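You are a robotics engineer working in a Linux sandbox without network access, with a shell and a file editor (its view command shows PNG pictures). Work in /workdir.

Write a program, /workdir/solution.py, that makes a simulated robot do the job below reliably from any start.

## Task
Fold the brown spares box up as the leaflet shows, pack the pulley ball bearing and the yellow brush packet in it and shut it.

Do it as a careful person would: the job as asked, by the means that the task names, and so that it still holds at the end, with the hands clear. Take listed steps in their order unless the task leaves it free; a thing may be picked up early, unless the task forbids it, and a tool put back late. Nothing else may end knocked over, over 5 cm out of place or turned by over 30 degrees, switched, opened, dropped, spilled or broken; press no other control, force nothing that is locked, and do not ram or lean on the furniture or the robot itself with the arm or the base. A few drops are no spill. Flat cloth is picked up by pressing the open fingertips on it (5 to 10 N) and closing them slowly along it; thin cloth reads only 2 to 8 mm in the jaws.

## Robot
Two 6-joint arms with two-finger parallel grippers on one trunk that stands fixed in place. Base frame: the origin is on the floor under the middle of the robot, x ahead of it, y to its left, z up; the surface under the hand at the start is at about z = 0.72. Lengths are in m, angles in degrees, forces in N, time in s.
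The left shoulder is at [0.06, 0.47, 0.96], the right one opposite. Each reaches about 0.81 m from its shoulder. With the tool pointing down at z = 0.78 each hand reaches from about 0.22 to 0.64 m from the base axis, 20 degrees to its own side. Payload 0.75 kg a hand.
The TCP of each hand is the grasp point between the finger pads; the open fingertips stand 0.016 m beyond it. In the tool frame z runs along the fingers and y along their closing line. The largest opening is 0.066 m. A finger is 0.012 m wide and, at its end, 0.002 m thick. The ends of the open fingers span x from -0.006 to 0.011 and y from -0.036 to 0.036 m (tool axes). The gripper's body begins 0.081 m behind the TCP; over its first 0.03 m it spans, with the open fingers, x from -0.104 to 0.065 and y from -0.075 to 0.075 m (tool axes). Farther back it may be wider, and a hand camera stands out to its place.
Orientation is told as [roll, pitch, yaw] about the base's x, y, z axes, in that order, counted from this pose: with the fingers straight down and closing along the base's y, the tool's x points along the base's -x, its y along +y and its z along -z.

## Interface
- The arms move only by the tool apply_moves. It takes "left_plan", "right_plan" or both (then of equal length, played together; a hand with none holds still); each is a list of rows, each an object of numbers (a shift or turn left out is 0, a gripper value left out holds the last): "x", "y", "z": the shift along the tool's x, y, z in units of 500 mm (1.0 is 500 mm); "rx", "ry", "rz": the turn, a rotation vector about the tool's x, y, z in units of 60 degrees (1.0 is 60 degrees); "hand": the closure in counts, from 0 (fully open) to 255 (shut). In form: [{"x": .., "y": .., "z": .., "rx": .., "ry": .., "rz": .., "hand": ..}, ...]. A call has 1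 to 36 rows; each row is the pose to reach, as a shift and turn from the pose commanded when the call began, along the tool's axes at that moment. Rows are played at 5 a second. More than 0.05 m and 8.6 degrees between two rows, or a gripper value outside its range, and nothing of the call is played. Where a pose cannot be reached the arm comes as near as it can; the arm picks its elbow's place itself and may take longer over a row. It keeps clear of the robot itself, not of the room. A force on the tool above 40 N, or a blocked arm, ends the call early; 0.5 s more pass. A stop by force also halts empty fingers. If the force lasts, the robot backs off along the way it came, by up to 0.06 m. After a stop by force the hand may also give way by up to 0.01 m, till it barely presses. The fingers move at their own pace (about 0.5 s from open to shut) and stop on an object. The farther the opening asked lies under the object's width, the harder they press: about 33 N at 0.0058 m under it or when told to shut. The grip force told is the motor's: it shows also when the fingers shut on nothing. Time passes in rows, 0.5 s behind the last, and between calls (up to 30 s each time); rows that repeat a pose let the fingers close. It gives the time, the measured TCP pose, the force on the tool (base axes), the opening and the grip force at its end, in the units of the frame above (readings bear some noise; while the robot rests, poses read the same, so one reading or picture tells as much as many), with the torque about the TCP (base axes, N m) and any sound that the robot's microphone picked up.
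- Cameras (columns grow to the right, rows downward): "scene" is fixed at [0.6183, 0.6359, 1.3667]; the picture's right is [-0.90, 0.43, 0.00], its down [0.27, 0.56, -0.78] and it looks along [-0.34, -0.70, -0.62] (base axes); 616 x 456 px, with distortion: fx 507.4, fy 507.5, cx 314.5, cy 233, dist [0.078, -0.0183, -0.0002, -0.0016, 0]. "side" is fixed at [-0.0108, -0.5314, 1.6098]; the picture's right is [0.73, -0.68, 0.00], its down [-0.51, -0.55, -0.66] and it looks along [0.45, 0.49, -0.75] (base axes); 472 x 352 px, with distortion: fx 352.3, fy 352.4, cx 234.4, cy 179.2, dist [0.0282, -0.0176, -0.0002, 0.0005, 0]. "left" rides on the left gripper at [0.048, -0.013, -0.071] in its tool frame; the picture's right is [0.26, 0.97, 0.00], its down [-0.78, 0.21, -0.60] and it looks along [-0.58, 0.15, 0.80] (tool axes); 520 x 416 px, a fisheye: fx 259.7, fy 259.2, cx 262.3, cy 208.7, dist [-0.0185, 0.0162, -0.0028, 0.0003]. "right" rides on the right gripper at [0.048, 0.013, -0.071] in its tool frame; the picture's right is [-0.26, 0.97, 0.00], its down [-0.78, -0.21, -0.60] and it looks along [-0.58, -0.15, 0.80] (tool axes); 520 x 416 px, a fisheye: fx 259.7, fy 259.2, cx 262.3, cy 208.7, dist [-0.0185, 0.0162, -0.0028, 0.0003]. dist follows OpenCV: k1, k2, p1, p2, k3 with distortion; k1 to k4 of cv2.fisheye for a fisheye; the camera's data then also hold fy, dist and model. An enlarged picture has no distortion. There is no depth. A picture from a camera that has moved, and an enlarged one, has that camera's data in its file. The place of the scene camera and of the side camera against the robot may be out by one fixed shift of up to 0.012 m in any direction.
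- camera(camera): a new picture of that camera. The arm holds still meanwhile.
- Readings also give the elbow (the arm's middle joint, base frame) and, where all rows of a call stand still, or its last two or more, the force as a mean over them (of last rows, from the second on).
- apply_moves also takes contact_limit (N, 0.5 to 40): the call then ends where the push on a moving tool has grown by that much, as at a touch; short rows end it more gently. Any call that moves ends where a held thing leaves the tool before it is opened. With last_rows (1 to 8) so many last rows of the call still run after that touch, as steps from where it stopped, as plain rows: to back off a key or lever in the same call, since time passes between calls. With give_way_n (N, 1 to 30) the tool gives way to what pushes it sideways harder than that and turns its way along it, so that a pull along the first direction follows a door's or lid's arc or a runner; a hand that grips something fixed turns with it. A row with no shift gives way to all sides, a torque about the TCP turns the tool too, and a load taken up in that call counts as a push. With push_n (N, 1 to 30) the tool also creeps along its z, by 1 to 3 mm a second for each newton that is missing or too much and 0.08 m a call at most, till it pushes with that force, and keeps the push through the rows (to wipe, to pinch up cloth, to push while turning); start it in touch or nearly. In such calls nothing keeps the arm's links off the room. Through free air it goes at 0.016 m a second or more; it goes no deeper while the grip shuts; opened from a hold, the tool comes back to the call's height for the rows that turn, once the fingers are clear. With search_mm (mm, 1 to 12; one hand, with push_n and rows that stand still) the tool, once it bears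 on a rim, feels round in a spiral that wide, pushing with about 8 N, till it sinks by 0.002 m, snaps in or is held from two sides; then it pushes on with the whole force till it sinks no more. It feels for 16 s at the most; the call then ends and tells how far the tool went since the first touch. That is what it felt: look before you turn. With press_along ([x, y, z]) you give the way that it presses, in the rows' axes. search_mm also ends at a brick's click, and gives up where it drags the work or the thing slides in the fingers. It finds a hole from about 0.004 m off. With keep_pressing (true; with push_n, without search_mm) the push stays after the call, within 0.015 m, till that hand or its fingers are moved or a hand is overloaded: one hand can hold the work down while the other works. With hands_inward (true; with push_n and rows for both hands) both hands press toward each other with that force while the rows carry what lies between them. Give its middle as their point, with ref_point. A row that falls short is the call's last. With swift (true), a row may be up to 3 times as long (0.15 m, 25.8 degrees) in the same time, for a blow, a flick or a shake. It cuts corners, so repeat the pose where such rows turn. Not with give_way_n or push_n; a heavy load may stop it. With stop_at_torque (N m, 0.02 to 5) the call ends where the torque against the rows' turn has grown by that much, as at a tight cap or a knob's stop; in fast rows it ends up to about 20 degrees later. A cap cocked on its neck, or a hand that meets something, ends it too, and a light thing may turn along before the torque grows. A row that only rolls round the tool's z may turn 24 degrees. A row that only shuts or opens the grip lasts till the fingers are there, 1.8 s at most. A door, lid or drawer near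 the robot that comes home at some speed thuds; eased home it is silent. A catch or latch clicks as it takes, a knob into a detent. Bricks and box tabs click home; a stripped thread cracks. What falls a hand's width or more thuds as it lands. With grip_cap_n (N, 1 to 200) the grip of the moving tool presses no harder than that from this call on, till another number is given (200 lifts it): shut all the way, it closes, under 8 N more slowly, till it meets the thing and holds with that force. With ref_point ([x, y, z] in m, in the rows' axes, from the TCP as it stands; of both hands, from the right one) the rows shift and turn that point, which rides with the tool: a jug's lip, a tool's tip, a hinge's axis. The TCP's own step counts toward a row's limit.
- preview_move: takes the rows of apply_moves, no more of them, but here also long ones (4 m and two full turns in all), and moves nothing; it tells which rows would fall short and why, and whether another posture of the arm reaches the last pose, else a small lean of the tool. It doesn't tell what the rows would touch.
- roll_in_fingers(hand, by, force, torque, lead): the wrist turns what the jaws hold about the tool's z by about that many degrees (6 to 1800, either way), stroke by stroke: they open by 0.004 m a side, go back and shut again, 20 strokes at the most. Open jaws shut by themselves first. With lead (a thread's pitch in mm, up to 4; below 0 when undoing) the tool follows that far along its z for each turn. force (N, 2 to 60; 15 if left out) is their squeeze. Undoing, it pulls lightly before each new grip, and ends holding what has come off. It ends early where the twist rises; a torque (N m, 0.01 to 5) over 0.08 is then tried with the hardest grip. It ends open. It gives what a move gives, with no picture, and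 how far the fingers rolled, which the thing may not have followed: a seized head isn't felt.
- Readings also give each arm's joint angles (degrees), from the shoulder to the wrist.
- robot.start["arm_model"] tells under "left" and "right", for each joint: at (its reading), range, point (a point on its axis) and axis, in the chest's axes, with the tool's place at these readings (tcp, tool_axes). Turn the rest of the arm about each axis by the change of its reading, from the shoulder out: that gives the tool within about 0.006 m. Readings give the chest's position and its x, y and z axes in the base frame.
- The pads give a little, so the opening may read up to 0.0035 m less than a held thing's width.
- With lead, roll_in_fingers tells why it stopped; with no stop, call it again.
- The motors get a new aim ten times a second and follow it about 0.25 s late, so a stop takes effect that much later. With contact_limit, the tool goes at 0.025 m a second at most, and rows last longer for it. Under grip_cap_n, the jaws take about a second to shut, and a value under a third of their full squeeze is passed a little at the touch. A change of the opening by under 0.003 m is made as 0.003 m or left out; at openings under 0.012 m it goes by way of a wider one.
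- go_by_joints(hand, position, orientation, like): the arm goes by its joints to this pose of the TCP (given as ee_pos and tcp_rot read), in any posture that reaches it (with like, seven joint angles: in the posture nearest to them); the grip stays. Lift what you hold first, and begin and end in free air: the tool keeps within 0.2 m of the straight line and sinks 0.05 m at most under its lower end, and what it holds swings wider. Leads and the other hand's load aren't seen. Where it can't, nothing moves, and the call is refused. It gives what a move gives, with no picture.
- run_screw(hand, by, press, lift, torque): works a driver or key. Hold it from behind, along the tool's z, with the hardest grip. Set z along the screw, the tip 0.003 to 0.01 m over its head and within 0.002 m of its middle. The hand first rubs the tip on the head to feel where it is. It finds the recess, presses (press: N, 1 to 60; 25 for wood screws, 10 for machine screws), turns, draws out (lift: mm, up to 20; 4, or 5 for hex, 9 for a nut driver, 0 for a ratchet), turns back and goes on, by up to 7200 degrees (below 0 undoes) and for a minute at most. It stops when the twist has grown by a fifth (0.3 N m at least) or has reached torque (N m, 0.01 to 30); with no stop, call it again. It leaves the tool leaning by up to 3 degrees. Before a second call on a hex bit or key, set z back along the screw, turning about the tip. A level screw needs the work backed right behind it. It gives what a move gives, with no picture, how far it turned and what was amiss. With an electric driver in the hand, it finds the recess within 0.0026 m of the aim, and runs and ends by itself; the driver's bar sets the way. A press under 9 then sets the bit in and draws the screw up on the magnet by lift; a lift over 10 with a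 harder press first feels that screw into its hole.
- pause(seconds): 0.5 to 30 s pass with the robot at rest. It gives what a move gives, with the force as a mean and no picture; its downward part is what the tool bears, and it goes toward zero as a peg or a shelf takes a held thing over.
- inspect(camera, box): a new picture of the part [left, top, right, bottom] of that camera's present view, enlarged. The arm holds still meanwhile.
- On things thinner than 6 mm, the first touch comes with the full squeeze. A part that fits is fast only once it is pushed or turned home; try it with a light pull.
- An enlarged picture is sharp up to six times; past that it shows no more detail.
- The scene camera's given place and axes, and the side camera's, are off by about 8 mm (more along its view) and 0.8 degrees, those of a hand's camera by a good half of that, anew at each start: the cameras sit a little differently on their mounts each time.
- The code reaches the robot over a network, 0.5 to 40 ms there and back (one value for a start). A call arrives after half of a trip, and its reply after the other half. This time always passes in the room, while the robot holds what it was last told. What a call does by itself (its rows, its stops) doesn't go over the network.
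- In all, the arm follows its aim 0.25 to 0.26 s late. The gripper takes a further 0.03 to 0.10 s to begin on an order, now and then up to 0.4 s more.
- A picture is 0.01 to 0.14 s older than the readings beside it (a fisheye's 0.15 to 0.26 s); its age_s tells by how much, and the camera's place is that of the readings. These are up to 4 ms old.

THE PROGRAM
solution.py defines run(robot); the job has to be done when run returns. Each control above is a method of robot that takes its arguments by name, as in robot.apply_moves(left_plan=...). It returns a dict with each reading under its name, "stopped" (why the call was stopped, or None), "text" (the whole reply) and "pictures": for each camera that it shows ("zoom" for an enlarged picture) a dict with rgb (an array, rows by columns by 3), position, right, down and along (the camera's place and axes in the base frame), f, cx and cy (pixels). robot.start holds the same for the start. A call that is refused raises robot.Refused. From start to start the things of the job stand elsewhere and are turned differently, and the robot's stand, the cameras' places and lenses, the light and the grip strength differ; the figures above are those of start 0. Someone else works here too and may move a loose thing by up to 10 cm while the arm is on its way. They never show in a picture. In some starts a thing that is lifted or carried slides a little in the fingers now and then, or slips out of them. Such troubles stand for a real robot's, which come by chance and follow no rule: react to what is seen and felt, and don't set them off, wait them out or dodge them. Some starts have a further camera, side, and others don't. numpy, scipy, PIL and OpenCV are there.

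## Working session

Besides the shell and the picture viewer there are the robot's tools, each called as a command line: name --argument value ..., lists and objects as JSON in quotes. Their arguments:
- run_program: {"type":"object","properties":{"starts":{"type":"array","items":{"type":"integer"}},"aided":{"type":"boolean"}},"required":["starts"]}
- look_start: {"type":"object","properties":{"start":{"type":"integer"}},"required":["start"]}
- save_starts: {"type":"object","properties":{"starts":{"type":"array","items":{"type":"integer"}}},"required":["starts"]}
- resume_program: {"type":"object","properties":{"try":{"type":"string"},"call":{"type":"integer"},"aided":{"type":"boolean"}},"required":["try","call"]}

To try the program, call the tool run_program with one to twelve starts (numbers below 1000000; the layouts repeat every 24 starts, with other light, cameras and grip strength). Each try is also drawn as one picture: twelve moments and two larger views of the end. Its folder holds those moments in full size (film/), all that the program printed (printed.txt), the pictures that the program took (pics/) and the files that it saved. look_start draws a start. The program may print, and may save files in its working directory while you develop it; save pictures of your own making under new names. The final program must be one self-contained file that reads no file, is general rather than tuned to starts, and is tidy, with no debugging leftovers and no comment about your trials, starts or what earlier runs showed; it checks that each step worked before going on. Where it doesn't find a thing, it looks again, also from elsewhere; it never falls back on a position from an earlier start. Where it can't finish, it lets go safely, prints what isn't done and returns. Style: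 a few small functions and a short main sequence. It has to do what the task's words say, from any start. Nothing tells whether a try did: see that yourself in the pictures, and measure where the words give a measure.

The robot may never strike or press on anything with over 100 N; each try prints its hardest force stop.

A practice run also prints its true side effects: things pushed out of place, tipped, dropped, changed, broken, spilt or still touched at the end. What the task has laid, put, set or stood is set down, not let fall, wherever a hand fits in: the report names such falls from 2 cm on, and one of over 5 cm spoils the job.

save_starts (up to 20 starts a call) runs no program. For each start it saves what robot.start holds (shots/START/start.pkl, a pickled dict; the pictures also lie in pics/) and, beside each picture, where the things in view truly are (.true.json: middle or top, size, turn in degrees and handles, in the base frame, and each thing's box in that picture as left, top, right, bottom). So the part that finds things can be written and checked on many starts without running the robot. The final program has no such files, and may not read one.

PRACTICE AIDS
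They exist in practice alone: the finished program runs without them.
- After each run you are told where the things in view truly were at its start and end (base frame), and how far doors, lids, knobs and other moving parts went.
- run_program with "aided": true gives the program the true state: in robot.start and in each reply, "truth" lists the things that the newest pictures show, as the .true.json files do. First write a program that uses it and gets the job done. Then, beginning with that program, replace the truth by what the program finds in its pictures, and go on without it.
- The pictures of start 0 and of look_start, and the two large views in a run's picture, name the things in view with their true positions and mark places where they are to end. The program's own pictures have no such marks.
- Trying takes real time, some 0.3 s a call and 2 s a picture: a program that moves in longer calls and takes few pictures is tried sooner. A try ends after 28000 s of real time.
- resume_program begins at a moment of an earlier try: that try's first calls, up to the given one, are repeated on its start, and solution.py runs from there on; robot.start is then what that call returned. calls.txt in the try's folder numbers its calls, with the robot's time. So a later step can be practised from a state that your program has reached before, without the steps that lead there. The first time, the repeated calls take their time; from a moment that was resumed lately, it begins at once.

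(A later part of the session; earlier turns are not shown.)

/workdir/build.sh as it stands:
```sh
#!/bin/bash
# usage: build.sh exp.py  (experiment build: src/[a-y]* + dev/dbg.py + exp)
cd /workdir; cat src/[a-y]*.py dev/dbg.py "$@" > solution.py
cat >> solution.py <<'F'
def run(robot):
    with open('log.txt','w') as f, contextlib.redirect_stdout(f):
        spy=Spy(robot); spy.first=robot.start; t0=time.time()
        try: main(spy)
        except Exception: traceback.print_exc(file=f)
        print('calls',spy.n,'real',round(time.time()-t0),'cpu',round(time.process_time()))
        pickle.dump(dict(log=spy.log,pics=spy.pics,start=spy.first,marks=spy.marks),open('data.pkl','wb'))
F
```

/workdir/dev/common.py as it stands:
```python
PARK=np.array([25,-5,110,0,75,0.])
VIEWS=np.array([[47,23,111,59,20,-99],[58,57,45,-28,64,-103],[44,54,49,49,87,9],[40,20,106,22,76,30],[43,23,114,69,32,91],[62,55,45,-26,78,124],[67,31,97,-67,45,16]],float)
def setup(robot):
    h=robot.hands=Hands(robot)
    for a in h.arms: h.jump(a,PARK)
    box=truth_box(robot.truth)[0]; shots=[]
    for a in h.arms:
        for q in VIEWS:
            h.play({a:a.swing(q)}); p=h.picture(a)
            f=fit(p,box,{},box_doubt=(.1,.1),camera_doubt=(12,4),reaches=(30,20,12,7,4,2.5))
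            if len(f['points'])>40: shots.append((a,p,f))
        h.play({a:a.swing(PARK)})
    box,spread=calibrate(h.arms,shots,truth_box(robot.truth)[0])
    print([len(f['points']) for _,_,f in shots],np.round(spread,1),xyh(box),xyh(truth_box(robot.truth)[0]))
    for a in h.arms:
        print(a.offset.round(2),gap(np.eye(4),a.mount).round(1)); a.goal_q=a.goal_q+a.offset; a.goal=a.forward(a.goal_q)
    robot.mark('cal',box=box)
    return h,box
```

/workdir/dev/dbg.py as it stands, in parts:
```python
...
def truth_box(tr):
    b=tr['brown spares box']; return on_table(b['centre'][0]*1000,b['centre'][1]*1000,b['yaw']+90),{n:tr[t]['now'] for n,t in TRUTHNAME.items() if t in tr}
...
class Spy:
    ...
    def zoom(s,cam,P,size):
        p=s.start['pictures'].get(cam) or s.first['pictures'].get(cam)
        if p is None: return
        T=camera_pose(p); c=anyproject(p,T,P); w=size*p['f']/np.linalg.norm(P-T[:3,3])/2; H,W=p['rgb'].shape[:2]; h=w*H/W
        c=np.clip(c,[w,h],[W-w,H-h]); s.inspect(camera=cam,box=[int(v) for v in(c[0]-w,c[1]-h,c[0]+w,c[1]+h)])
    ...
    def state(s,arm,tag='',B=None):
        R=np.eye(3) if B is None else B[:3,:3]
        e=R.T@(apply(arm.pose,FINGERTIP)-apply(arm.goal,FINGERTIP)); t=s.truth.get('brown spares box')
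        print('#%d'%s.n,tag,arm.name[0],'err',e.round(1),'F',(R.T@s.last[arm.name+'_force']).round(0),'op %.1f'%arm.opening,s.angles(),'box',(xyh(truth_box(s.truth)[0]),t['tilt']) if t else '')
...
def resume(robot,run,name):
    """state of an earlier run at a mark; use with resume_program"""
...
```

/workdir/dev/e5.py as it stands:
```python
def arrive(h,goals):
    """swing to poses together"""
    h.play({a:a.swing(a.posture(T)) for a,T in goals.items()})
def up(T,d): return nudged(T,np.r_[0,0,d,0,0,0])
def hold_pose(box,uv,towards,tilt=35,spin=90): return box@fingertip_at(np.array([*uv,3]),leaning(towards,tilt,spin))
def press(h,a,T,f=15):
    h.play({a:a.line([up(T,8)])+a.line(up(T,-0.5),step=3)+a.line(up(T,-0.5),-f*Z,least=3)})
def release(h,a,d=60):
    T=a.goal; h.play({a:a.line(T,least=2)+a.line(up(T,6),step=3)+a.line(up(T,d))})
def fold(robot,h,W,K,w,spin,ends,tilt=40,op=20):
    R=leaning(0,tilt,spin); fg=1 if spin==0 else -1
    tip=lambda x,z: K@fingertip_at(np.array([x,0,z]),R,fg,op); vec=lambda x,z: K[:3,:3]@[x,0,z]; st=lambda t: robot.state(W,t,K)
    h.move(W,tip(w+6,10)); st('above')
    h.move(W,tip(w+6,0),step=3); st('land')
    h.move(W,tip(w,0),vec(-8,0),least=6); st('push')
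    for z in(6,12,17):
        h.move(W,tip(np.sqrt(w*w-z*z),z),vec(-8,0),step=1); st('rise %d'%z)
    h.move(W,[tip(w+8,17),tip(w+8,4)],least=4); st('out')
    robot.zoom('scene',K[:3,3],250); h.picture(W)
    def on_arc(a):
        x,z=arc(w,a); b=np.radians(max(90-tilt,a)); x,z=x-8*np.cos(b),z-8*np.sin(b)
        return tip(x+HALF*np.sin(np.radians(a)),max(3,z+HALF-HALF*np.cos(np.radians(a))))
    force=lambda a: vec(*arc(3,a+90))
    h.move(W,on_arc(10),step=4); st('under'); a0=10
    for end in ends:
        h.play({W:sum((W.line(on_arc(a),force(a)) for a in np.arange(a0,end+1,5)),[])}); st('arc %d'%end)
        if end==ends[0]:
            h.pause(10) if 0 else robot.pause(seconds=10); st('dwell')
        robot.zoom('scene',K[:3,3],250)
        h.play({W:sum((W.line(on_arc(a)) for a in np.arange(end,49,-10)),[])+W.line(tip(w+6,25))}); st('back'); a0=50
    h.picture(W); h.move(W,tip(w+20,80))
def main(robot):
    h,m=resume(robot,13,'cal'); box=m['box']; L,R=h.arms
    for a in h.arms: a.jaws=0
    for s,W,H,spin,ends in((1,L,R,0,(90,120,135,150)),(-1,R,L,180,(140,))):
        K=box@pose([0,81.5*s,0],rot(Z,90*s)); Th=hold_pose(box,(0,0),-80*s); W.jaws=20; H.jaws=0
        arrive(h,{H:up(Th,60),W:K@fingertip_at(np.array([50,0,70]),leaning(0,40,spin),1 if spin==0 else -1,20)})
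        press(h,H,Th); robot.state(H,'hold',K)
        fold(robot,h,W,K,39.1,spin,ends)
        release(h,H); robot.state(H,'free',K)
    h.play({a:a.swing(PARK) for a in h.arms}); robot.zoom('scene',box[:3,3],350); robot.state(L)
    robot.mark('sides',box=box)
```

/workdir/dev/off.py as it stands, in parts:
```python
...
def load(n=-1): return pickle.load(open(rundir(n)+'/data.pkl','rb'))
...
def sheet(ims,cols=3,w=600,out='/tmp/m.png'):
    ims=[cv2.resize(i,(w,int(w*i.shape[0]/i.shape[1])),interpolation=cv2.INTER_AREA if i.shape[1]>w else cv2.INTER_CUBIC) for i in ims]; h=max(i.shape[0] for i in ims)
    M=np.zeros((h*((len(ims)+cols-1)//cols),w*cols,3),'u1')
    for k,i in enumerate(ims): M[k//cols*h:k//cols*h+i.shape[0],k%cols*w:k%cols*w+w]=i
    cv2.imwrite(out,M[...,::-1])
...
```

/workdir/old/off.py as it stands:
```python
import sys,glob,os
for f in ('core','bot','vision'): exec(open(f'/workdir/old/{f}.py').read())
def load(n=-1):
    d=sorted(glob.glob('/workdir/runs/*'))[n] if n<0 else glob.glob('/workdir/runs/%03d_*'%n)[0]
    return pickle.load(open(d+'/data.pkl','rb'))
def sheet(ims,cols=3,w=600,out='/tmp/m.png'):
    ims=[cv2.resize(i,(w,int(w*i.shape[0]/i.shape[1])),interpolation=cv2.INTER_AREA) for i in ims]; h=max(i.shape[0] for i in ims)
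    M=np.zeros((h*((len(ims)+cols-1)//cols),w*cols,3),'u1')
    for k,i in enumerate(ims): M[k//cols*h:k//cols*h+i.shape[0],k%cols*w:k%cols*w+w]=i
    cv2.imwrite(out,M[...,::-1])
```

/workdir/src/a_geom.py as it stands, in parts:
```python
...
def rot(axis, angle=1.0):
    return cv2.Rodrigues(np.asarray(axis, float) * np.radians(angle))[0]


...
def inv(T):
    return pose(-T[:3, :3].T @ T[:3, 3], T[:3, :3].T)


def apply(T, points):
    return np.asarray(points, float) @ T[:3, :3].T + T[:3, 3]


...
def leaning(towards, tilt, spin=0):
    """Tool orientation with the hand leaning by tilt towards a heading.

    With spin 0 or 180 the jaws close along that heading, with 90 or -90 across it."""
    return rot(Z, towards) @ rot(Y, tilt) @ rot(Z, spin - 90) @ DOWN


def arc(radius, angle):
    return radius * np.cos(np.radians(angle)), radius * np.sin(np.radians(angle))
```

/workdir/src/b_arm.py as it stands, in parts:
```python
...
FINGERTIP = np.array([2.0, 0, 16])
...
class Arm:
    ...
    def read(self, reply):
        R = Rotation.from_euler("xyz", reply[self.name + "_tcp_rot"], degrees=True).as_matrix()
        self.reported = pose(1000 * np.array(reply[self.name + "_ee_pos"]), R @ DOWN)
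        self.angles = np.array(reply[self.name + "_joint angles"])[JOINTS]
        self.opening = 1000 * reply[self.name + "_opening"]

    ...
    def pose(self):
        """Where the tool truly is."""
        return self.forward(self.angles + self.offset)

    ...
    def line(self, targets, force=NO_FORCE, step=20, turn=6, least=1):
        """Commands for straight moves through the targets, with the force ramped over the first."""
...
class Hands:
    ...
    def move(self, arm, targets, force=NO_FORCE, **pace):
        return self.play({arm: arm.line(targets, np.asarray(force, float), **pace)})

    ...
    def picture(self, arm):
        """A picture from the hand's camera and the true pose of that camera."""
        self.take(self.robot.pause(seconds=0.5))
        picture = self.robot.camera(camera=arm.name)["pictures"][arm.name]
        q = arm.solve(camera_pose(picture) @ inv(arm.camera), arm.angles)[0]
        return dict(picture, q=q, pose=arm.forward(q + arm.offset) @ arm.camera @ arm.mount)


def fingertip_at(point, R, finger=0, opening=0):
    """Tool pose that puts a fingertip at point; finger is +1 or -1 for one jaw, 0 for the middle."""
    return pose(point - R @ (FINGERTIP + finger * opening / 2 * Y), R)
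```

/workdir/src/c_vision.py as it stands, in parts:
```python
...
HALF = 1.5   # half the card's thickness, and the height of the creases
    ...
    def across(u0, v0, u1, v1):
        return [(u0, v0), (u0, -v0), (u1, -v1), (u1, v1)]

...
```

```bash
cd /workdir; ls runs | tail -1; cat $(ls -d runs/* | tail -1)/log.txt
```

```text
014_start3
#48 hold r err [ 2.2 -1.3  3.7] F [-8.  7. 27.] op 0.0  box (array([325., -31.,  -2.]), 0)
#49 above l err [ 2.5  0.2 -1.9] F [6. 5. 6.] op 19.9  box (array([325., -31.,  -2.]), 0)
#50 land l err [ 1.1 -0.   1.4] F [ 9.  7. 15.] op 19.8  box (array([325., -31.,  -2.]), 0)
#51 push l err [ 1.5 -1.1  1.2] F [21.  6. 14.] op 21.1  box (array([325., -31.,  -2.]), 0)
#52 rise 6 l err [ 2.2  0.5 -4. ] F [  7.  -5. -10.] op 21.1 LS=1 box (array([325., -31.,  -2.]), 0)
#53 rise 12 l err [ 2.6  0.6 -4.8] F [  9.  -8. -10.] op 21.3 LS=6 box (array([325., -31.,  -2.]), 0)
#54 rise 17 l err [ 3.9  0.5 -6.1] F [ 11.  -2. -10.] op 21.5 LS=11 box (array([325., -31.,  -2.]), 0)
#55 out l err [ 0.1  1.2 -1.9] F [5. 5. 6.] op 19.9  box (array([325., -31.,  -2.]), 0)
#59 under l err [ 7.5 -7.1 -1.8] F [13.  7. 11.] op 20.3  box (array([325., -31.,  -2.]), 0)
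  * call 60 stopped stopped in row 17 (left hand): the force on the tool passed its limit at 40 N (the readings are from after the stop); the commanded pose is now the measured one
Traceback (most recent call last):
  File "solution.py", line 593, in run
    try: main(spy)
         ~~~~^^^^^
  File "solution.py", line 586, in main
    fold(robot,h,W,K,39.1,spin,ends)
    ~~~~^^^^^^^^^^^^^^^^^^^^^^^^^^^^
  File "solution.py", line 573, in fold
    h.play({W:sum((W.line(on_arc(a),force(a)) for a in np.arange(a0,end+1,5)),[])}); st('arc %d'%end)
    ~~~~~~^^^^^^^^^^^^^^^^^^^^^^^^^^^^^^^^^^^^^^^^^^^^^^^^^^^^^^^^^^^^^^^^^^^^^^^^^
  File "solution.py", line 236, in play
    raise Trouble(reply["stopped"])
<run_path>.Trouble: stopped in row 17 (left hand): the force on the tool passed its limit at 40 N (the readings are from after the stop); the commanded pose is now the measured one
calls 60 real 37 cpu 1
```

```bash
cd /workdir; python - <<'E'
p='/workdir/dev/e5.py'; s=open(p).read()
s=s.replace("return box@fingertip_at(np.array([*uv,3]),leaning(towards,tilt,spin))","return box@fingertip_at(np.array([*uv,3+7*np.sin(np.radians(tilt))]),leaning(towards,tilt,spin))")
a=s.index("    for z in(6,12,17)"); b=s.index("    robot.zoom('scene',K[:3,3],250); h.picture(W)")
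s=s[:a]+'''    where=lambda: apply(inv(K)@W.pose,FINGERTIP+fg*op/2*Y)
    for a in range(10,61,10):
        x,z=arc(w,a); h.move(W,tip(x,z+HALF),vec(*np.add(arc(-9,a),arc(4,a+90))),least=6); p=where(); st('rise %d %s %.0f'%(a,p.round(1),np.degrees(np.arctan2(p[2]-HALF,p[0]))))
    h.move(W,[tip(*arc(w+8,a)),tip(w+10,20),tip(w+10,4)],least=4); st('out')
'''+s[b:]
s=s.replace("h.move(W,on_arc(10),step=4); st('under'); a0=10","assert truth_box(robot.truth)[1][W.name+' side']>12\n    h.move(W,on_arc(10),step=4); st('under'); a0=10")
s=s.replace("force=lambda a: vec(*arc(3,a+90))","force=lambda a: vec(*arc(4,a+90))")
s=s.replace("st('arc %d'%end)","p=where(); st('arc %d %s'%(end,p.round(1)))")
open(p,'w').write(s)
E
./build.sh dev/common.py dev/e5.py
```

```text
(no output)
```

resume_program --try "013_start3" --call 46 --aided true

```text
start 3: the program ran to its end; ended at 207 s after 59 calls; force stops 0; side effects: none; picture: runs/015_start3/film.png
truly, at the start (base frame, m): brown spares box middle [0.324, -0.033, 0.721], turned -92.0 degrees; pulley ball bearing middle [0.393, 0.183, 0.731], turned 169.0 degrees; brown spares box inside top [0.325, -0.033, 0.723], turned -92.0 degrees; yellow brush packet middle [0.416, -0.233, 0.731], turned -55.0 degrees; brown spares box right back ear middle [0.401, -0.136, 0.721], turned to 0.0 degrees (shut 90.0, open 0.0); brown spares box right side middle [0.32, -0.134, 0.721], turned to 0.0 degrees (shut 90.0, open 0.0); brown spares box right lid wing middle [0.48, -0.129, 0.721], turned to 0.0 degrees (shut 90.0, open 0.0); brown spares box left side middle [0.327, 0.068, 0.721], turned to 0.0 degrees (shut 90.0, open 0.0); brown spares box right front ear middle [0.238, -0.131, 0.721], turned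 to -0.0 degrees (shut 90.0, open 0.0); brown spares box left back ear middle [0.407, 0.065, 0.721], turned to 0.0 degrees (shut 90.0, open 0.0); brown spares box back wall middle [0.405, -0.035, 0.721], turned to -0.0 degrees (shut 90.0, open 0.0); brown spares box left front ear middle [0.244, 0.071, 0.721], turned to -0.0 degrees (shut 90.0, open 0.0); brown spares box lid middle [0.481, -0.038, 0.721], turned to -0.0 degrees (shut 90.0, open 0.0); brown spares box left lid wing middle [0.486, 0.053, 0.721], turned to 0.0 degrees (shut 90.0, open 0.0); brown spares box front wall middle [0.242, -0.03, 0.721], turned to -0.0 degrees (shut 90.0, open 0.0); brown spares box wall top middle [0.219, -0.03, 0.721], turned to -0.0 degrees (shut 90.0, open 0.0)
truly, at the end (base frame, m): brown spares box middle [0.325, -0.033, 0.721], turned -92.0 degrees; pulley ball bearing middle [0.393, 0.183, 0.731], turned 169.0 degrees; brown spares box inside top [0.327, -0.033, 0.723], turned -92.0 degrees; yellow brush packet middle [0.416, -0.233, 0.731], turned -55.0 degrees; brown spares box right back ear middle [0.403, -0.127, 0.738], turned to -8.7 degrees (shut 90.0, open 0.0); brown spares box right side middle [0.323, -0.121, 0.74], turned to 69.4 degrees (shut 90.0, open 0.0); leaflet middle [0.635, -0.406, 0.853], turned -93.0 degrees; brown spares box right front ear middle [0.24, -0.122, 0.738], turned to -8.8 degrees (shut 90.0, open 0.0); brown spares box right lid wing middle [0.482, -0.129, 0.722], turned to -0.0 degrees (shut 90.0, open 0.0); brown spares box left side middle [0.328, 0.058, 0.739], turned to 61.8 degrees (shut 90.0, open 0.0); brown spares box left back ear middle [0.408, 0.059, 0.737], turned to -10.0 degrees (shut 90.0, open 0.0); brown spares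 box left front ear middle [0.246, 0.064, 0.737], turned to -9.5 degrees (shut 90.0, open 0.0); brown spares box back wall middle [0.407, -0.035, 0.722], turned to 0.0 degrees (shut 90.0, open 0.0); brown spares box left lid wing middle [0.488, 0.054, 0.722], turned to -0.0 degrees (shut 90.0, open 0.0); brown spares box lid middle [0.483, -0.037, 0.722], turned to -0.0 degrees (shut 90.0, open 0.0); brown spares box front wall middle [0.244, -0.03, 0.722], turned to 0.0 degrees (shut 90.0, open 0.0)
truly, parts that move: brown spares box right back ear turns from 90 (shut) to 0 (open) degrees: 0 at the start, -26.7 to 0.1 on the way, -8.7 at the end; brown spares box right side turns from 90 (shut) to 0 (open) degrees: 0 at the start, 0 to 145.5 on the way, 69.4 at the end; brown spares box right lid wing turns from 90 (shut) to 0 (open) degrees: 0 at the start, 0 to 0 on the way, -0 at the end; brown spares box left side turns from 90 (shut) to 0 (open) degrees: 0 at the start, 0 to 146.1 on the way, 61.8 at the end; brown spares box right front ear turns from 90 (shut) to 0 (open) degrees: -0 at the start, -26.7 to -0 on the way, -8.8 at the end; brown spares box left back ear turns from 90 (shut) to 0 (open) degrees: 0 at the start, -24.2 to 0.2 on the way, -10 at the end; brown spares box back wall turns from 90 (shut) to 0 (open) degrees: -0 at the start, -0 to 0.2 on the way, 0 at the end; brown spares box left front ear turns from 90 (shut) to 0 (open) degrees: -0 at the start, -24.2 to -0 on the way, -9.5 at the end
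```

```bash
cd /workdir; ls runs | tail -1; cat $(ls -d runs/* | tail -1)/log.txt
```

```text
015_start3
#48 hold r err [ 0.8 -1.   0.1] F [-4.  4. 21.] op 0.0  box (array([324., -32.,  -2.]), 0)
#49 above l err [ 1.7 -0.3 -0.6] F [6. 5. 6.] op 19.9  box (array([324., -32.,  -2.]), 0)
#50 land l err [ 0.9 -0.3  1. ] F [10.  7. 14.] op 19.8  box (array([324., -32.,  -2.]), 0)
#51 push l err [ 0.3 -0.6  1.3] F [20.  6. 13.] op 20.5  box (array([324., -32.,  -2.]), 0)
#52 rise 10 [38.   2.1  5.2] 6 l err [-0.5  2.1 -3.1] F [  7.  -9. -11.] op 21.5 LS=3 box (array([324., -32.,  -2.]), 0)
#53 rise 20 [37.3  1.9 12. ] 16 l err [ 0.5  1.9 -3. ] F [  9.  -6. -10.] op 21.1 LS=13 box (array([324., -33.,  -2.]), 0)
#54 rise 30 [35.7  2.5 16.1] 22 l err [ 1.8  2.5 -5.1] F [14. -0. -8.] op 21.5 LS=18 box (array([324., -33.,  -2.]), 0)
#55 rise 40 [34.1  1.9 20. ] 28 l err [ 4.1  1.9 -6.7] F [16.  0. -5.] op 21.5 LS=25 box (array([324., -33.,  -2.]), 0)
#56 rise 50 [26.7  2.2 30. ] 47 l err [ 1.5  2.2 -1.5] F [14.  0.  2.] op 20.7 LS=44 box (array([324., -33.,  -2.]), 0)
#57 rise 60 [15.2  2.6 37.5] 67 l err [-4.3  2.7  2.2] F [8. 0. 2.] op 20.1 LS=64 box (array([324., -33.,  -2.]), 0)
#58 out l err [ 2.5 -0.4 -1.9] F [5. 5. 6.] op 19.9 LS=20 box (array([324., -33.,  -2.]), 0)
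#62 under l err [ 4.7 -3.2 -2.1] F [9. 5. 9.] op 19.9 LS=22 box (array([324., -33.,  -2.]), 0)
#63 arc 90 [ 1.5  2.1 30.6] l err [ 0.   2.1 -2. ] F [11.  6.  4.] op 20.5 LS=90 box (array([324., -33.,  -2.]), 0)
#64 dwell l err [ 0.   2.1 -2. ] F [6. 1. 2.] op 20.5 LS=95 box (array([324., -33.,  -2.]), 0)
#66 back l err [ 0.6 -0.8 -0.8] F [-6. -8. -8.] op 19.9 LS=55 box (array([324., -33.,  -2.]), 0)
#67 arc 120 [-15.4   3.5  28.3] l err [-1.1  3.5 -0.9] F [10.  6.  6.] op 20.1 LS=123 box (array([324., -33.,  -2.]), 0)
#69 back l err [-0.3 -0.2 -0.4] F [-6. -8. -8.] op 19.9 LS=58 box (array([324., -33.,  -2.]), 0)
#70 arc 135 [-21.3   4.5  23.8] l err [-0.4  4.5 -0.7] F [12.  8. 11.] op 19.9 LS=137 LFE=-4 LBE=-4 box (array([324., -33.,  -2.]), 0)
#72 back l err [ 0.5  0.3 -2.9] F [-6. -7. -8.] op 19.9 LS=61 LFE=-1 LBE=-1 box (array([324., -33.,  -2.]), 0)
#73 arc 150 [-25.6   5.6  20.2] l err [0.5 5.6 1.9] F [19. 12. 20.] op 19.8 LS=146 LFE=-24 LBE=-24 box (array([324., -33.,  -2.]), 0)
#75 back l err [-0.2  0.5 -0.5] F [-6. -7. -9.] op 19.9 LS=62 LFE=-10 LBE=-10 box (array([324., -33.,  -2.]), 0)
#79 free r err [-1.9 -0.1 -2.9] F [ 6. -6. -8.] op 0.0 LS=62 LFE=-10 LBE=-10 box (array([325., -33.,  -2.]), 0)
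#81 hold l err [-0.1 -0.6 -1. ] F [-4. -4. 20.] op 0.0 LS=62 LFE=-10 LBE=-10 box (array([325., -33.,  -2.]), 0)
#82 above r err [ 1.5 -0.  -0.3] F [ 4. -3.  5.] op 19.9 LS=62 LFE=-10 LBE=-10 box (array([325., -33.,  -2.]), 0)
#83 land r err [ 0.8 -0.   2.1] F [ 8. -7. 15.] op 19.6 LS=62 LFE=-10 LBE=-10 box (array([325., -33.,  -2.]), 0)
#84 push r err [0.2 3.7 2.6] F [19. -4. 15.] op 20.5 LS=62 LFE=-10 LBE=-10 box (array([325., -33.,  -2.]), 0)
#85 rise 10 [38.9 -1.   6.3] 7 r err [ 0.4 -1.  -2. ] F [ 10.   8. -13.] op 21.7 LS=62 LFE=-10 LBE=-10 RS=3 box (array([325., -33.,  -2.]), 0)
#86 rise 20 [38.1 -0.7 11.2] 14 r err [ 1.3 -0.6 -3.7] F [ 10.   8. -12.] op 21.5 LS=62 LFE=-10 LBE=-10 RS=10 box (array([325., -32.,  -2.]), 0)
#87 rise 30 [36.2 -1.  17.3] 24 r err [ 2.3 -1.  -3.8] F [13.  1. -9.] op 21.5 LS=62 LFE=-10 LBE=-10 RS=20 box (array([325., -32.,  -2.]), 0)
#88 rise 40 [33.4 -0.9 22.8] 33 r err [ 3.4 -0.9 -3.9] F [16.  0. -5.] op 21.3 LS=62 LFE=-10 LBE=-10 RS=29 box (array([325., -32.,  -2.]), 0)
#89 rise 50 [26.6 -0.5 31.3] 48 r err [ 1.4 -0.5 -0.1] F [16. -0.  3.] op 20.7 LS=62 LFE=-10 LBE=-10 RS=45 box (array([325., -32.,  -2.]), 0)
#90 rise 60 [15.6 -0.1 38.9] 67 r err [-3.9 -0.2  3.7] F [11. -0.  3.] op 19.9 LS=62 LFE=-10 LBE=-10 RS=65 box (array([325., -32.,  -2.]), 0)
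#91 out r err [ 0.3  0.4 -0.9] F [ 3. -5.  7.] op 20.1 LS=62 LFE=-10 LBE=-10 RS=20 box (array([325., -32.,  -2.]), 0)
#95 under r err [ 6.   4.6 -0.7] F [ 6. -5.  3.] op 19.9 LS=62 LFE=-10 LBE=-10 RS=22 box (array([325., -32.,  -2.]), 0)
#96 arc 140 [-21.4  -1.8  22.4] r err [ 1.5 -1.8 -0.3] F [16. -8. 14.] op 20.1 LS=62 LFE=-10 LBE=-10 RS=141 RFE=-11 RBE=-11 box (array([325., -32.,  -2.]), 0)
#97 dwell r err [ 1.5 -1.8 -0.3] F [11. -5. 10.] op 20.1 LS=62 LFE=-10 LBE=-10 RS=146 RFE=-27 RBE=-27 box (array([325., -32.,  -2.]), 0)
#99 back r err [ 1.  -0.1 -2.9] F [-4.  5. -9.] op 19.9 LS=62 LFE=-10 LBE=-10 RS=68 RFE=-9 RBE=-9 box (array([325., -32.,  -2.]), 0)
#103 free l err [-0.5  0.4 -2. ] F [ 9.  8. -7.] op 0.0 LS=62 LFE=-10 LBE=-10 RS=69 RFE=-9 RBE=-9 box (array([325., -33.,  -2.]), 0)
#105  l err [ 0.6 -1.5  1.8] F [ 9. -5.  1.] op 0.0 LS=62 LFE=-10 LBE=-10 RS=69 RFE=-9 RBE=-9 box (array([325., -33.,  -2.]), 0)
MARK sides call 105
calls 105 real 197 cpu 1
```

```bash
cd /workdir; python - <<'E'
p='/workdir/dev/e5.py'; s=open(p).read()
s=s.replace("op=20","op=50").replace("W.jaws=20","W.jaws=50").replace("else -1,20)","else -1,50)")
s=s.replace("for a in range(10,61,10)","for a in range(10,51,10)").replace("tip(w+10,20),tip(w+10,4)","tip(w+14,20),tip(w+14,4)")
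s=s.replace("for end in ends:","for end,dwell in ends:").replace("""        if end==ends[0]:
            h.pause(10) if 0 else robot.pause(seconds=10); st('dwell')
        robot.zoom('scene',K[:3,3],250)
""","""        if dwell: robot.pause(seconds=dwell); st('dwell')
""").replace("st('back'); a0=50","st('back'); a0=50; robot.pause(seconds=5); st('later')")
s=s.replace("(90,120,135,150)","((70,0),(90,0),(105,0),(120,0),(120,5),(130,0))").replace("(140,)","((130,0),)")
open(p,'w').write(s)
E
./build.sh dev/common.py dev/e5.py
```

```text
(no output)
```

resume_program --try "013_start3" --call 46 --aided true

```text
start 3: the program ran to its end; ended at 233 s after 62 calls; force stops 0; side effects: none; picture: runs/016_start3/film.png
truly, at the start (base frame, m): brown spares box middle [0.324, -0.033, 0.721], turned -92.0 degrees; pulley ball bearing middle [0.393, 0.183, 0.731], turned 169.0 degrees; brown spares box inside top [0.325, -0.033, 0.723], turned -92.0 degrees; yellow brush packet middle [0.416, -0.233, 0.731], turned -55.0 degrees; brown spares box right back ear middle [0.401, -0.136, 0.721], turned to 0.0 degrees (shut 90.0, open 0.0); brown spares box right side middle [0.32, -0.134, 0.721], turned to 0.0 degrees (shut 90.0, open 0.0); brown spares box right lid wing middle [0.48, -0.129, 0.721], turned to 0.0 degrees (shut 90.0, open 0.0); brown spares box left side middle [0.327, 0.068, 0.721], turned to 0.0 degrees (shut 90.0, open 0.0); brown spares box right front ear middle [0.238, -0.131, 0.721], turned to -0.0 degrees (shut 90.0, open 0.0); brown spares box left back ear middle [0.407, 0.065, 0.721], turned to 0.0 degrees (shut 90.0, open 0.0); brown spares box back wall middle [0.405, -0.035, 0.721], turned to -0.0 degrees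 (shut 90.0, open 0.0); brown spares box left front ear middle [0.244, 0.071, 0.721], turned to -0.0 degrees (shut 90.0, open 0.0); brown spares box lid middle [0.481, -0.038, 0.721], turned to -0.0 degrees (shut 90.0, open 0.0); brown spares box left lid wing middle [0.486, 0.053, 0.721], turned to 0.0 degrees (shut 90.0, open 0.0); brown spares box front wall middle [0.242, -0.03, 0.721], turned to -0.0 degrees (shut 90.0, open 0.0); brown spares box wall top middle [0.219, -0.03, 0.721], turned to -0.0 degrees (shut 90.0, open 0.0)
truly, at the end (base frame, m): brown spares box middle [0.325, -0.032, 0.721], turned -92.0 degrees; pulley ball bearing middle [0.393, 0.183, 0.731], turned 169.0 degrees; brown spares box inside top [0.327, -0.032, 0.723], turned -92.0 degrees; yellow brush packet middle [0.416, -0.233, 0.731], turned -55.0 degrees; brown spares box right side middle [0.323, -0.121, 0.74], turned to 68.2 degrees (shut 90.0, open 0.0); brown spares box right back ear middle [0.403, -0.124, 0.739], turned to -1.4 degrees (shut 90.0, open 0.0); leaflet middle [0.635, -0.406, 0.853], turned -93.0 degrees; brown spares box right front ear middle [0.24, -0.119, 0.739], turned to -1.4 degrees (shut 90.0, open 0.0); brown spares box right lid wing middle [0.482, -0.128, 0.722], turned to -0.0 degrees (shut 90.0, open 0.0); brown spares box left side middle [0.329, 0.067, 0.73], turned to 26.1 degrees (shut 90.0, open 0.0); brown spares box left back ear middle [0.409, 0.064, 0.73], turned to 0.1 degrees (shut 90.0, open 0.0); brown spares box left front ear middle [0.246, 0.069, 0.73], turned to -0.0 degrees (shut 90.0, open 0.0); brown spares box back wall middle [0.407, -0.035, 0.722], turned to 0.1 degrees (shut 90.0, open 0.0); brown spares box left lid wing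 middle [0.488, 0.054, 0.722], turned to 0.0 degrees (shut 90.0, open 0.0); brown spares box lid middle [0.483, -0.037, 0.722], turned to -0.1 degrees (shut 90.0, open 0.0); brown spares box front wall middle [0.244, -0.029, 0.722], turned to 0.0 degrees (shut 90.0, open 0.0)
truly, parts that move: brown spares box right back ear turns from 90 (shut) to 0 (open) degrees: 0 at the start, -1.4 to 0.1 on the way, -1.4 at the end; brown spares box right side turns from 90 (shut) to 0 (open) degrees: 0 at the start, 0 to 134.5 on the way, 68.2 at the end; brown spares box right lid wing turns from 90 (shut) to 0 (open) degrees: 0 at the start, 0 to 0 on the way, -0 at the end; brown spares box left side turns from 90 (shut) to 0 (open) degrees: 0 at the start, 0 to 64.5 on the way, 26.1 at the end; brown spares box right front ear turns from 90 (shut) to 0 (open) degrees: -0 at the start, -1.4 to -0 on the way, -1.4 at the end; brown spares box left back ear turns from 90 (shut) to 0 (open) degrees: 0 at the start, 0 to 0.1 on the way, 0.1 at the end; brown spares box back wall turns from 90 (shut) to 0 (open) degrees: -0 at the start, -0 to 0.1 on the way, 0.1 at the end; brown spares box left front ear turns from 90 (shut) to 0 (open) degrees: -0 at the start, -0 to -0 on the way, -0 at the end
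```

```bash
cd /workdir; ls runs | tail -1; cat $(ls -d runs/* | tail -1)/log.txt | sed 's/box (array//; s/err.*op/op/'
```

```text
016_start3
#48 hold r op 0.0  ([324., -33.,  -2.]), 0)
#49 above l op 50.0  ([324., -33.,  -2.]), 0)
#50 land l op 50.0  ([324., -33.,  -2.]), 0)
#51 push l op 51.1  ([324., -33.,  -2.]), 0)
#52 rise 10 [38.   0.9  6.3] 7 l op 51.7 LS=4 ([324., -33.,  -2.]), 0)
#53 rise 20 [37.2  0.8 11.5] 15 l op 51.3 LS=12 ([324., -33.,  -2.]), 0)
#54 rise 30 [34.9  0.5 17. ] 24 l op 51.5 LS=20 ([324., -33.,  -2.]), 0)
#55 rise 40 [33.2  0.3 21.2] 31 l op 51.3 LS=27 ([324., -33.,  -2.]), 0)
#56 rise 50 [26.8  1.  29.6] 46 l op 50.7 LS=43 ([324., -33.,  -2.]), 0)
#57 out l op 50.0 LS=17 ([324., -33.,  -2.]), 0)
#61 under l op 50.0 LS=17 ([324., -33.,  -2.]), 0)
#62 arc 70 [13.4  1.3 26.2] l op 50.7 LS=64 ([324., -33.,  -2.]), 0)
#63 back l op 50.0 LS=30 ([324., -33.,  -2.]), 0)
#64 later l op 50.0 LS=30 ([324., -33.,  -2.]), 0)
#65 arc 90 [-7.2  9.5 35. ] l op 50.0 LS=30 ([324., -33.,  -2.]), 0)
#66 back l op 50.0 LS=27 ([324., -33.,  -2.]), 0)
#67 later l op 50.0 LS=27 ([324., -32.,  -2.]), 0)
#68 arc 105 [-13.8   8.6  32.2] l op 50.0 LS=27 ([324., -32.,  -2.]), 0)
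#69 back l op 50.0 LS=27 ([324., -32.,  -2.]), 0)
#70 later l op 50.0 LS=27 ([324., -32.,  -2.]), 0)
#71 arc 120 [-19.2   8.8  28.6] l op 50.0 LS=27 ([324., -32.,  -2.]), 0)
#72 back l op 50.0 LS=27 ([324., -32.,  -2.]), 0)
#73 later l op 50.0 LS=27 ([324., -32.,  -2.]), 0)
#74 arc 120 [-19.6   9.7  27.7] l op 50.0 LS=27 ([324., -32.,  -2.]), 0)
#75 dwell l op 50.0 LS=27 ([324., -32.,  -2.]), 0)
#76 back l op 50.0 LS=26 ([324., -32.,  -2.]), 0)
#77 later l op 50.0 LS=26 ([324., -32.,  -2.]), 0)
#78 arc 130 [-22.8   7.9  23.5] l op 50.0 LS=26 ([325., -32.,  -2.]), 0)
#79 back l op 50.0 LS=26 ([325., -32.,  -2.]), 0)
#80 later l op 50.0 LS=26 ([325., -32.,  -2.]), 0)
#84 free r op 0.0 LS=26 ([325., -32.,  -2.]), 0)
#86 hold l op 0.0 LS=26 ([325., -32.,  -2.]), 0)
#87 above r op 50.0 LS=26 ([325., -32.,  -2.]), 0)
#88 land r op 49.6 LS=26 ([325., -32.,  -2.]), 0)
#89 push r op 50.5 LS=26 ([325., -32.,  -2.]), 0)
#90 rise 10 [38.3 -1.5  8.2] 10 r op 51.1 LS=26 RS=6 ([325., -32.,  -2.]), 0)
#91 rise 20 [37.1 -1.4 12.7] 17 r op 51.1 LS=26 RS=13 ([325., -32.,  -2.]), 0)
#92 rise 30 [36.3 -1.4 16.2] 22 r op 51.5 LS=26 RS=18 ([325., -32.,  -2.]), 0)
#93 rise 40 [32.7 -1.4 22.9] 33 r op 51.5 LS=26 RS=28 ([325., -32.,  -2.]), 0)
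#94 rise 50 [28.5 -1.  28.4] 43 r op 50.9 LS=26 RS=39 ([325., -32.,  -2.]), 0)
#95 out r op 50.0 LS=26 RS=14 ([325., -32.,  -2.]), 0)
#99 under r op 49.8 LS=26 RS=14 ([325., -32.,  -2.]), 0)
#100 arc 130 [-19.2  -1.7  24.5] r op 50.2 LS=26 RS=134 ([325., -32.,  -2.]), 0)
#101 back r op 50.0 LS=26 RS=68 RFE=-1 RBE=-1 ([325., -32.,  -2.]), 0)
#102 later r op 50.0 LS=26 RS=68 RFE=-1 RBE=-1 ([325., -32.,  -2.]), 0)
#106 free l op 0.0 LS=26 RS=68 RFE=-1 RBE=-1 ([325., -32.,  -2.]), 0)
#108  l op 0.0 LS=26 RS=68 RFE=-1 RBE=-1 ([325., -32.,  -2.]), 0)
MARK sides call 108
calls 108 real 184 cpu 1
```

```bash
cd /workdir; python - <<'E'
p='/workdir/dev/e5.py'; s=open(p).read()
s=s.replace("assert truth_box(robot.truth)[1][W.name+' side']>12\n    ","")
s=s.replace("np.arange(end,49,-10)),[])+W.line(tip(w+6,25))}); st('back'); a0=50; robot.pause(seconds=5); st('later')","np.arange(end,19,-10)),[])+W.line(tip(w+6,5))}); st('back'); a0=20")
s=s.replace("robot.zoom('scene',K[:3,3],250); h.picture(W)\n","pass\n")
s=s.replace("if dwell: robot.pause(seconds=dwell); st('dwell')","if dwell>0: robot.pause(seconds=dwell); st('dwell')\n        if dwell<0: h.move(W,[tip(-w+8,12),tip(-6,12)]); h.move(W,tip(-6,7),[0,0,-20],least=5); st('crease'); h.move(W,tip(-6,12),least=3); h.move(W,tip(-w+8,12))")
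s=s.replace("np.arange(a0,end+1,5)","np.arange(a0,end+1,10)")
a=s.index("def main")
s=s[:a]+'''def main(robot):
    h,m=resume(robot,13,'cal'); box=m['box']; L,R=h.arms
    for s,W,H,spin,ends in((-1,R,L,180,((90,0),(90,0),(90,20),(130,0),(150,0),(170,0),(170,20),(180,0),(170,-1))),):
        K=box@pose([168,77*s,0],rot(Z,90*s)); Th=hold_pose(box,(160,5),-100*s,40); W.jaws=50; H.jaws=0
        arrive(h,{H:up(Th,60),W:K@fingertip_at(np.array([50,0,70]),leaning(0,40,spin),1 if spin==0 else -1,50)})
        press(h,H,Th); robot.state(H,'hold',K)
        fold(robot,h,W,K,31.6,spin,ends)
        release(h,H); robot.state(H,'free',K)
'''
open('/workdir/dev/e6.py','w').write(s)
E
./build.sh dev/common.py dev/e6.py
```

```text
(no output)
```

resume_program --try "013_start3" --call 46 --aided true

```text
start 3: the program ran to its end; ended at 217 s after 40 calls; force stops 0; side effects: none; picture: runs/017_start3/film.png
truly, at the start (base frame, m): brown spares box middle [0.324, -0.033, 0.721], turned -92.0 degrees; pulley ball bearing middle [0.393, 0.183, 0.731], turned 169.0 degrees; brown spares box inside top [0.325, -0.033, 0.723], turned -92.0 degrees; yellow brush packet middle [0.416, -0.233, 0.731], turned -55.0 degrees; brown spares box right back ear middle [0.401, -0.136, 0.721], turned to 0.0 degrees (shut 90.0, open 0.0); brown spares box right side middle [0.32, -0.134, 0.721], turned to 0.0 degrees (shut 90.0, open 0.0); brown spares box right lid wing middle [0.48, -0.129, 0.721], turned to 0.0 degrees (shut 90.0, open 0.0); brown spares box left side middle [0.327, 0.068, 0.721], turned to 0.0 degrees (shut 90.0, open 0.0); brown spares box right front ear middle [0.238, -0.131, 0.721], turned to -0.0 degrees (shut 90.0, open 0.0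); brown spares box left back ear middle [0.407, 0.065, 0.721], turned to 0.0 degrees (shut 90.0, open 0.0); brown spares box back wall middle [0.405, -0.035, 0.721], turned to -0.0 degrees (shut 90.0, open 0.0); brown spares box left front ear middle [0.244, 0.071, 0.721], turned to -0.0 degrees (shut 90.0, open 0.0); brown spares box lid middle [0.481, -0.038, 0.721], turned to -0.0 degrees (shut 90.0, open 0.0); brown spares box left lid wing middle [0.486, 0.053, 0.721], turned to 0.0 degrees (shut 90.0, open 0.0); brown spares box front wall middle [0.242, -0.03, 0.721], turned to -0.0 degrees (shut 90.0, open 0.0); brown spares box wall top middle [0.219, -0.03, 0.721], turned to -0.0 degrees (shut 90.0, open 0.0)
truly, at the end (base frame, m): brown spares box middle [0.325, -0.034, 0.722], turned -92.0 degrees; pulley ball bearing middle [0.393, 0.183, 0.731], turned 169.0 degrees; brown spares box inside top [0.327, -0.034, 0.723], turned -92.0 degrees; yellow brush packet middle [0.416, -0.233, 0.731], turned -55.0 degrees; brown spares box lid middle [0.483, -0.038, 0.721], turned to 0.1 degrees (shut 90.0, open 0.0); brown spares box right lid wing middle [0.483, -0.112, 0.735], turned to 103.5 degrees (shut 90.0, open 0.0); brown spares box left lid wing middle [0.487, 0.053, 0.722], turned to 0.2 degrees (shut 90.0, open 0.0); brown spares box back wall middle [0.407, -0.036, 0.722], turned to -0.1 degrees (shut 90.0, open 0.0); brown spares box lid flap middle [0.554, -0.04, 0.722], turned to 0.3 degrees (shut 90.0, open 0.0); brown spares box left back ear middle [0.408, 0.065, 0.722], turned to -0.0 degrees (shut 90.0, open 0.0); brown spares box right back ear middle [0.403, -0.137, 0.722], turned to 0.0 degrees (shut 90.0, open 0.0); brown spares box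 left side middle [0.328, 0.067, 0.722], turned to -0.0 degrees (shut 90.0, open 0.0); brown spares box right side middle [0.323, -0.135, 0.722], turned to 0.0 degrees (shut 90.0, open 0.0); brown spares box front wall middle [0.244, -0.032, 0.722], turned to 0.0 degrees (shut 90.0, open 0.0); brown spares box left front ear middle [0.246, 0.069, 0.722], turned to 0.0 degrees (shut 90.0, open 0.0); brown spares box wall top middle [0.221, -0.031, 0.721], turned to 0.0 degrees (shut 90.0, open 0.0)
truly, parts that move: brown spares box right back ear turns from 90 (shut) to 0 (open) degrees: 0 at the start, 0 to 0 on the way, 0 at the end; brown spares box right side turns from 90 (shut) to 0 (open) degrees: 0 at the start, 0 to 0 on the way, 0 at the end; brown spares box right lid wing turns from 90 (shut) to 0 (open) degrees: 0 at the start, 0 to 172 on the way, 103.5 at the end; brown spares box left side turns from 90 (shut) to 0 (open) degrees: 0 at the start, 0 to 0 on the way, -0 at the end; brown spares box right front ear turns from 90 (shut) to 0 (open) degrees: -0 at the start, -0 to -0 on the way, 0 at the end; brown spares box left back ear turns from 90 (shut) to 0 (open) degrees: 0 at the start, 0 to 0 on the way, -0 at the end; brown spares box back wall turns from 90 (shut) to 0 (open) degrees: -0 at the start, -0.2 to -0 on the way, -0.1 at the end; brown spares box left front ear turns from 90 (shut) to 0 (open) degrees: -0 at the start, -0 to -0 on the way, 0 at the end
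```

```bash
cd /workdir; ls runs | tail -1; cat $(ls -d runs/* | tail -1)/log.txt | sed 's/box (array//; s/err.*F/F/'
```

```text
017_start3
#48 hold l F [-2. -1. 19.] op 0.0  ([324., -33.,  -2.]), 0)
#49 above r F [ 5. -8.  5.] op 50.0  ([324., -33.,  -2.]), 0)
#50 land r F [ 7. -8.  9.] op 50.0  ([324., -33.,  -2.]), 0)
#51 push r F [15. -2.  8.] op 51.1  ([324., -33.,  -2.]), 0)
#52 rise 10 [31.2 -1.2  4.7] 6 r F [10.  9. -9.] op 51.7 RW=1 ([324., -33.,  -2.]), 0)
#53 rise 20 [30.5 -1.2  7.6] 11 r F [  9.  12. -10.] op 51.7 RW=7 ([324., -33.,  -2.]), 0)
#54 rise 30 [29.6 -0.9 11.5] 19 r F [13.  3. -9.] op 51.5 RW=13 ([324., -33.,  -2.]), 0)
#55 rise 40 [29.8 -0.9 11.6] 19 r F [11.  9. -9.] op 51.7 RW=14 ([324., -33.,  -2.]), 0)
#56 rise 50 [28.9 -1.1 13.1] 22 r F [ 13.   4. -10.] op 51.7 RW=16 ([324., -33.,  -2.]), 0)
#57 out r F [ 0. -2.  4.] op 50.0 RW=4 ([324., -33.,  -2.]), 0)
#58 under r F [ 7. -9.  8.] op 50.2 RW=5 ([324., -33.,  -2.]), 0)
#59 arc 90 [ 7.   1.4 21.4] r F [11. -6.  2.] op 50.7 RW=77 ([324., -33.,  -2.]), 0)
#60 back r F [-6. 10. -9.] op 50.0 RW=37 ([324., -33.,  -2.]), 0)
#61 arc 90 [ 0.4 -3.7 22.3] r F [ 11. -11.   5.] op 50.7 RW=96 ([324., -33.,  -2.]), 0)
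#62 back r F [-6. 11. -9.] op 50.0 RW=48 ([324., -33.,  -2.]), 0)
#63 arc 90 [-1.5 -4.4 25. ] r F [ 10. -10.   5.] op 50.5 RW=100 ([324., -33.,  -2.]), 0)
#64 dwell r F [ 4. -2.  2.] op 50.5 RW=111 ([324., -33.,  -2.]), 0)
#65 back r F [-6. 10. -8.] op 50.0 RW=65 ([324., -33.,  -2.]), 0)
#66 arc 130 [-18.   -6.   19.6] r F [  8. -10.   7.] op 50.2 RW=142 ([324., -33.,  -2.]), 0)
#67 back r F [-5. 10. -8.] op 50.0 RW=73 ([324., -33.,  -2.]), 0)
#68 arc 150 [-23.3  -7.1  12.4] r F [  8. -10.   8.] op 50.0 RW=162 ([324., -33.,  -2.]), 0)
#69 back r F [-5. 10. -9.] op 50.0 RW=83 ([324., -33.,  -2.]), 0)
#70 arc 170 [-27.9  -4.6   8.3] r F [  9. -12.  13.] op 49.6 RW=172 ([324., -33.,  -2.]), 0)
#71 back r F [-6. 10. -8.] op 50.0 RW=91 ([324., -33.,  -2.]), 0)
#72 arc 170 [-27.3  -6.4   8.6] r F [  8. -12.  14.] op 49.6 RW=172 ([325., -33.,  -2.]), 0)
#73 dwell r F [ 5. -7. 10.] op 49.6 RW=172 ([325., -33.,  -2.]), 0)
#74 back r F [-6. 10. -8.] op 50.0 RW=104 ([325., -33.,  -2.]), 0)
#75 arc 180 [-29.   -4.6   8. ] r F [ 11. -15.  16.] op 49.2 RW=172 ([325., -33.,  -2.]), 0)
#76 back r F [-6. 10. -9.] op 50.0 RW=104 ([325., -33.,  -2.]), 0)
#77 arc 170 [-28.2  -5.9   8.9] r F [  8. -12.  14.] op 49.6 RW=172 ([325., -33.,  -2.]), 0)
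#79 crease r F [ 1. -2. 25.] op 47.9 RW=172 ([325., -33.,  -2.]), 0)
#82 back r F [-5. 10. -8.] op 50.0 RW=104 ([325., -33.,  -2.]), 0)
#86 free l F [10. 14. -8.] op 0.0 RW=104 ([325., -34.,  -2.]), 0)
calls 86 real 177 cpu 1
```

```bash
cd /workdir
cat > /tmp/a.py <<'E'
exec(open('/workdir/dev/off.py').read())
ims=[]
for n in(16,17):
    for p in load(n)['pics']: ims.append(p['rgb'])
ims+= [p['rgb'] for p in load(15)['pics'] if p['zoom']][3:4]
print(len(ims)); sheet(ims,3,640)
E
python /tmp/a.py
```

```text
9
```

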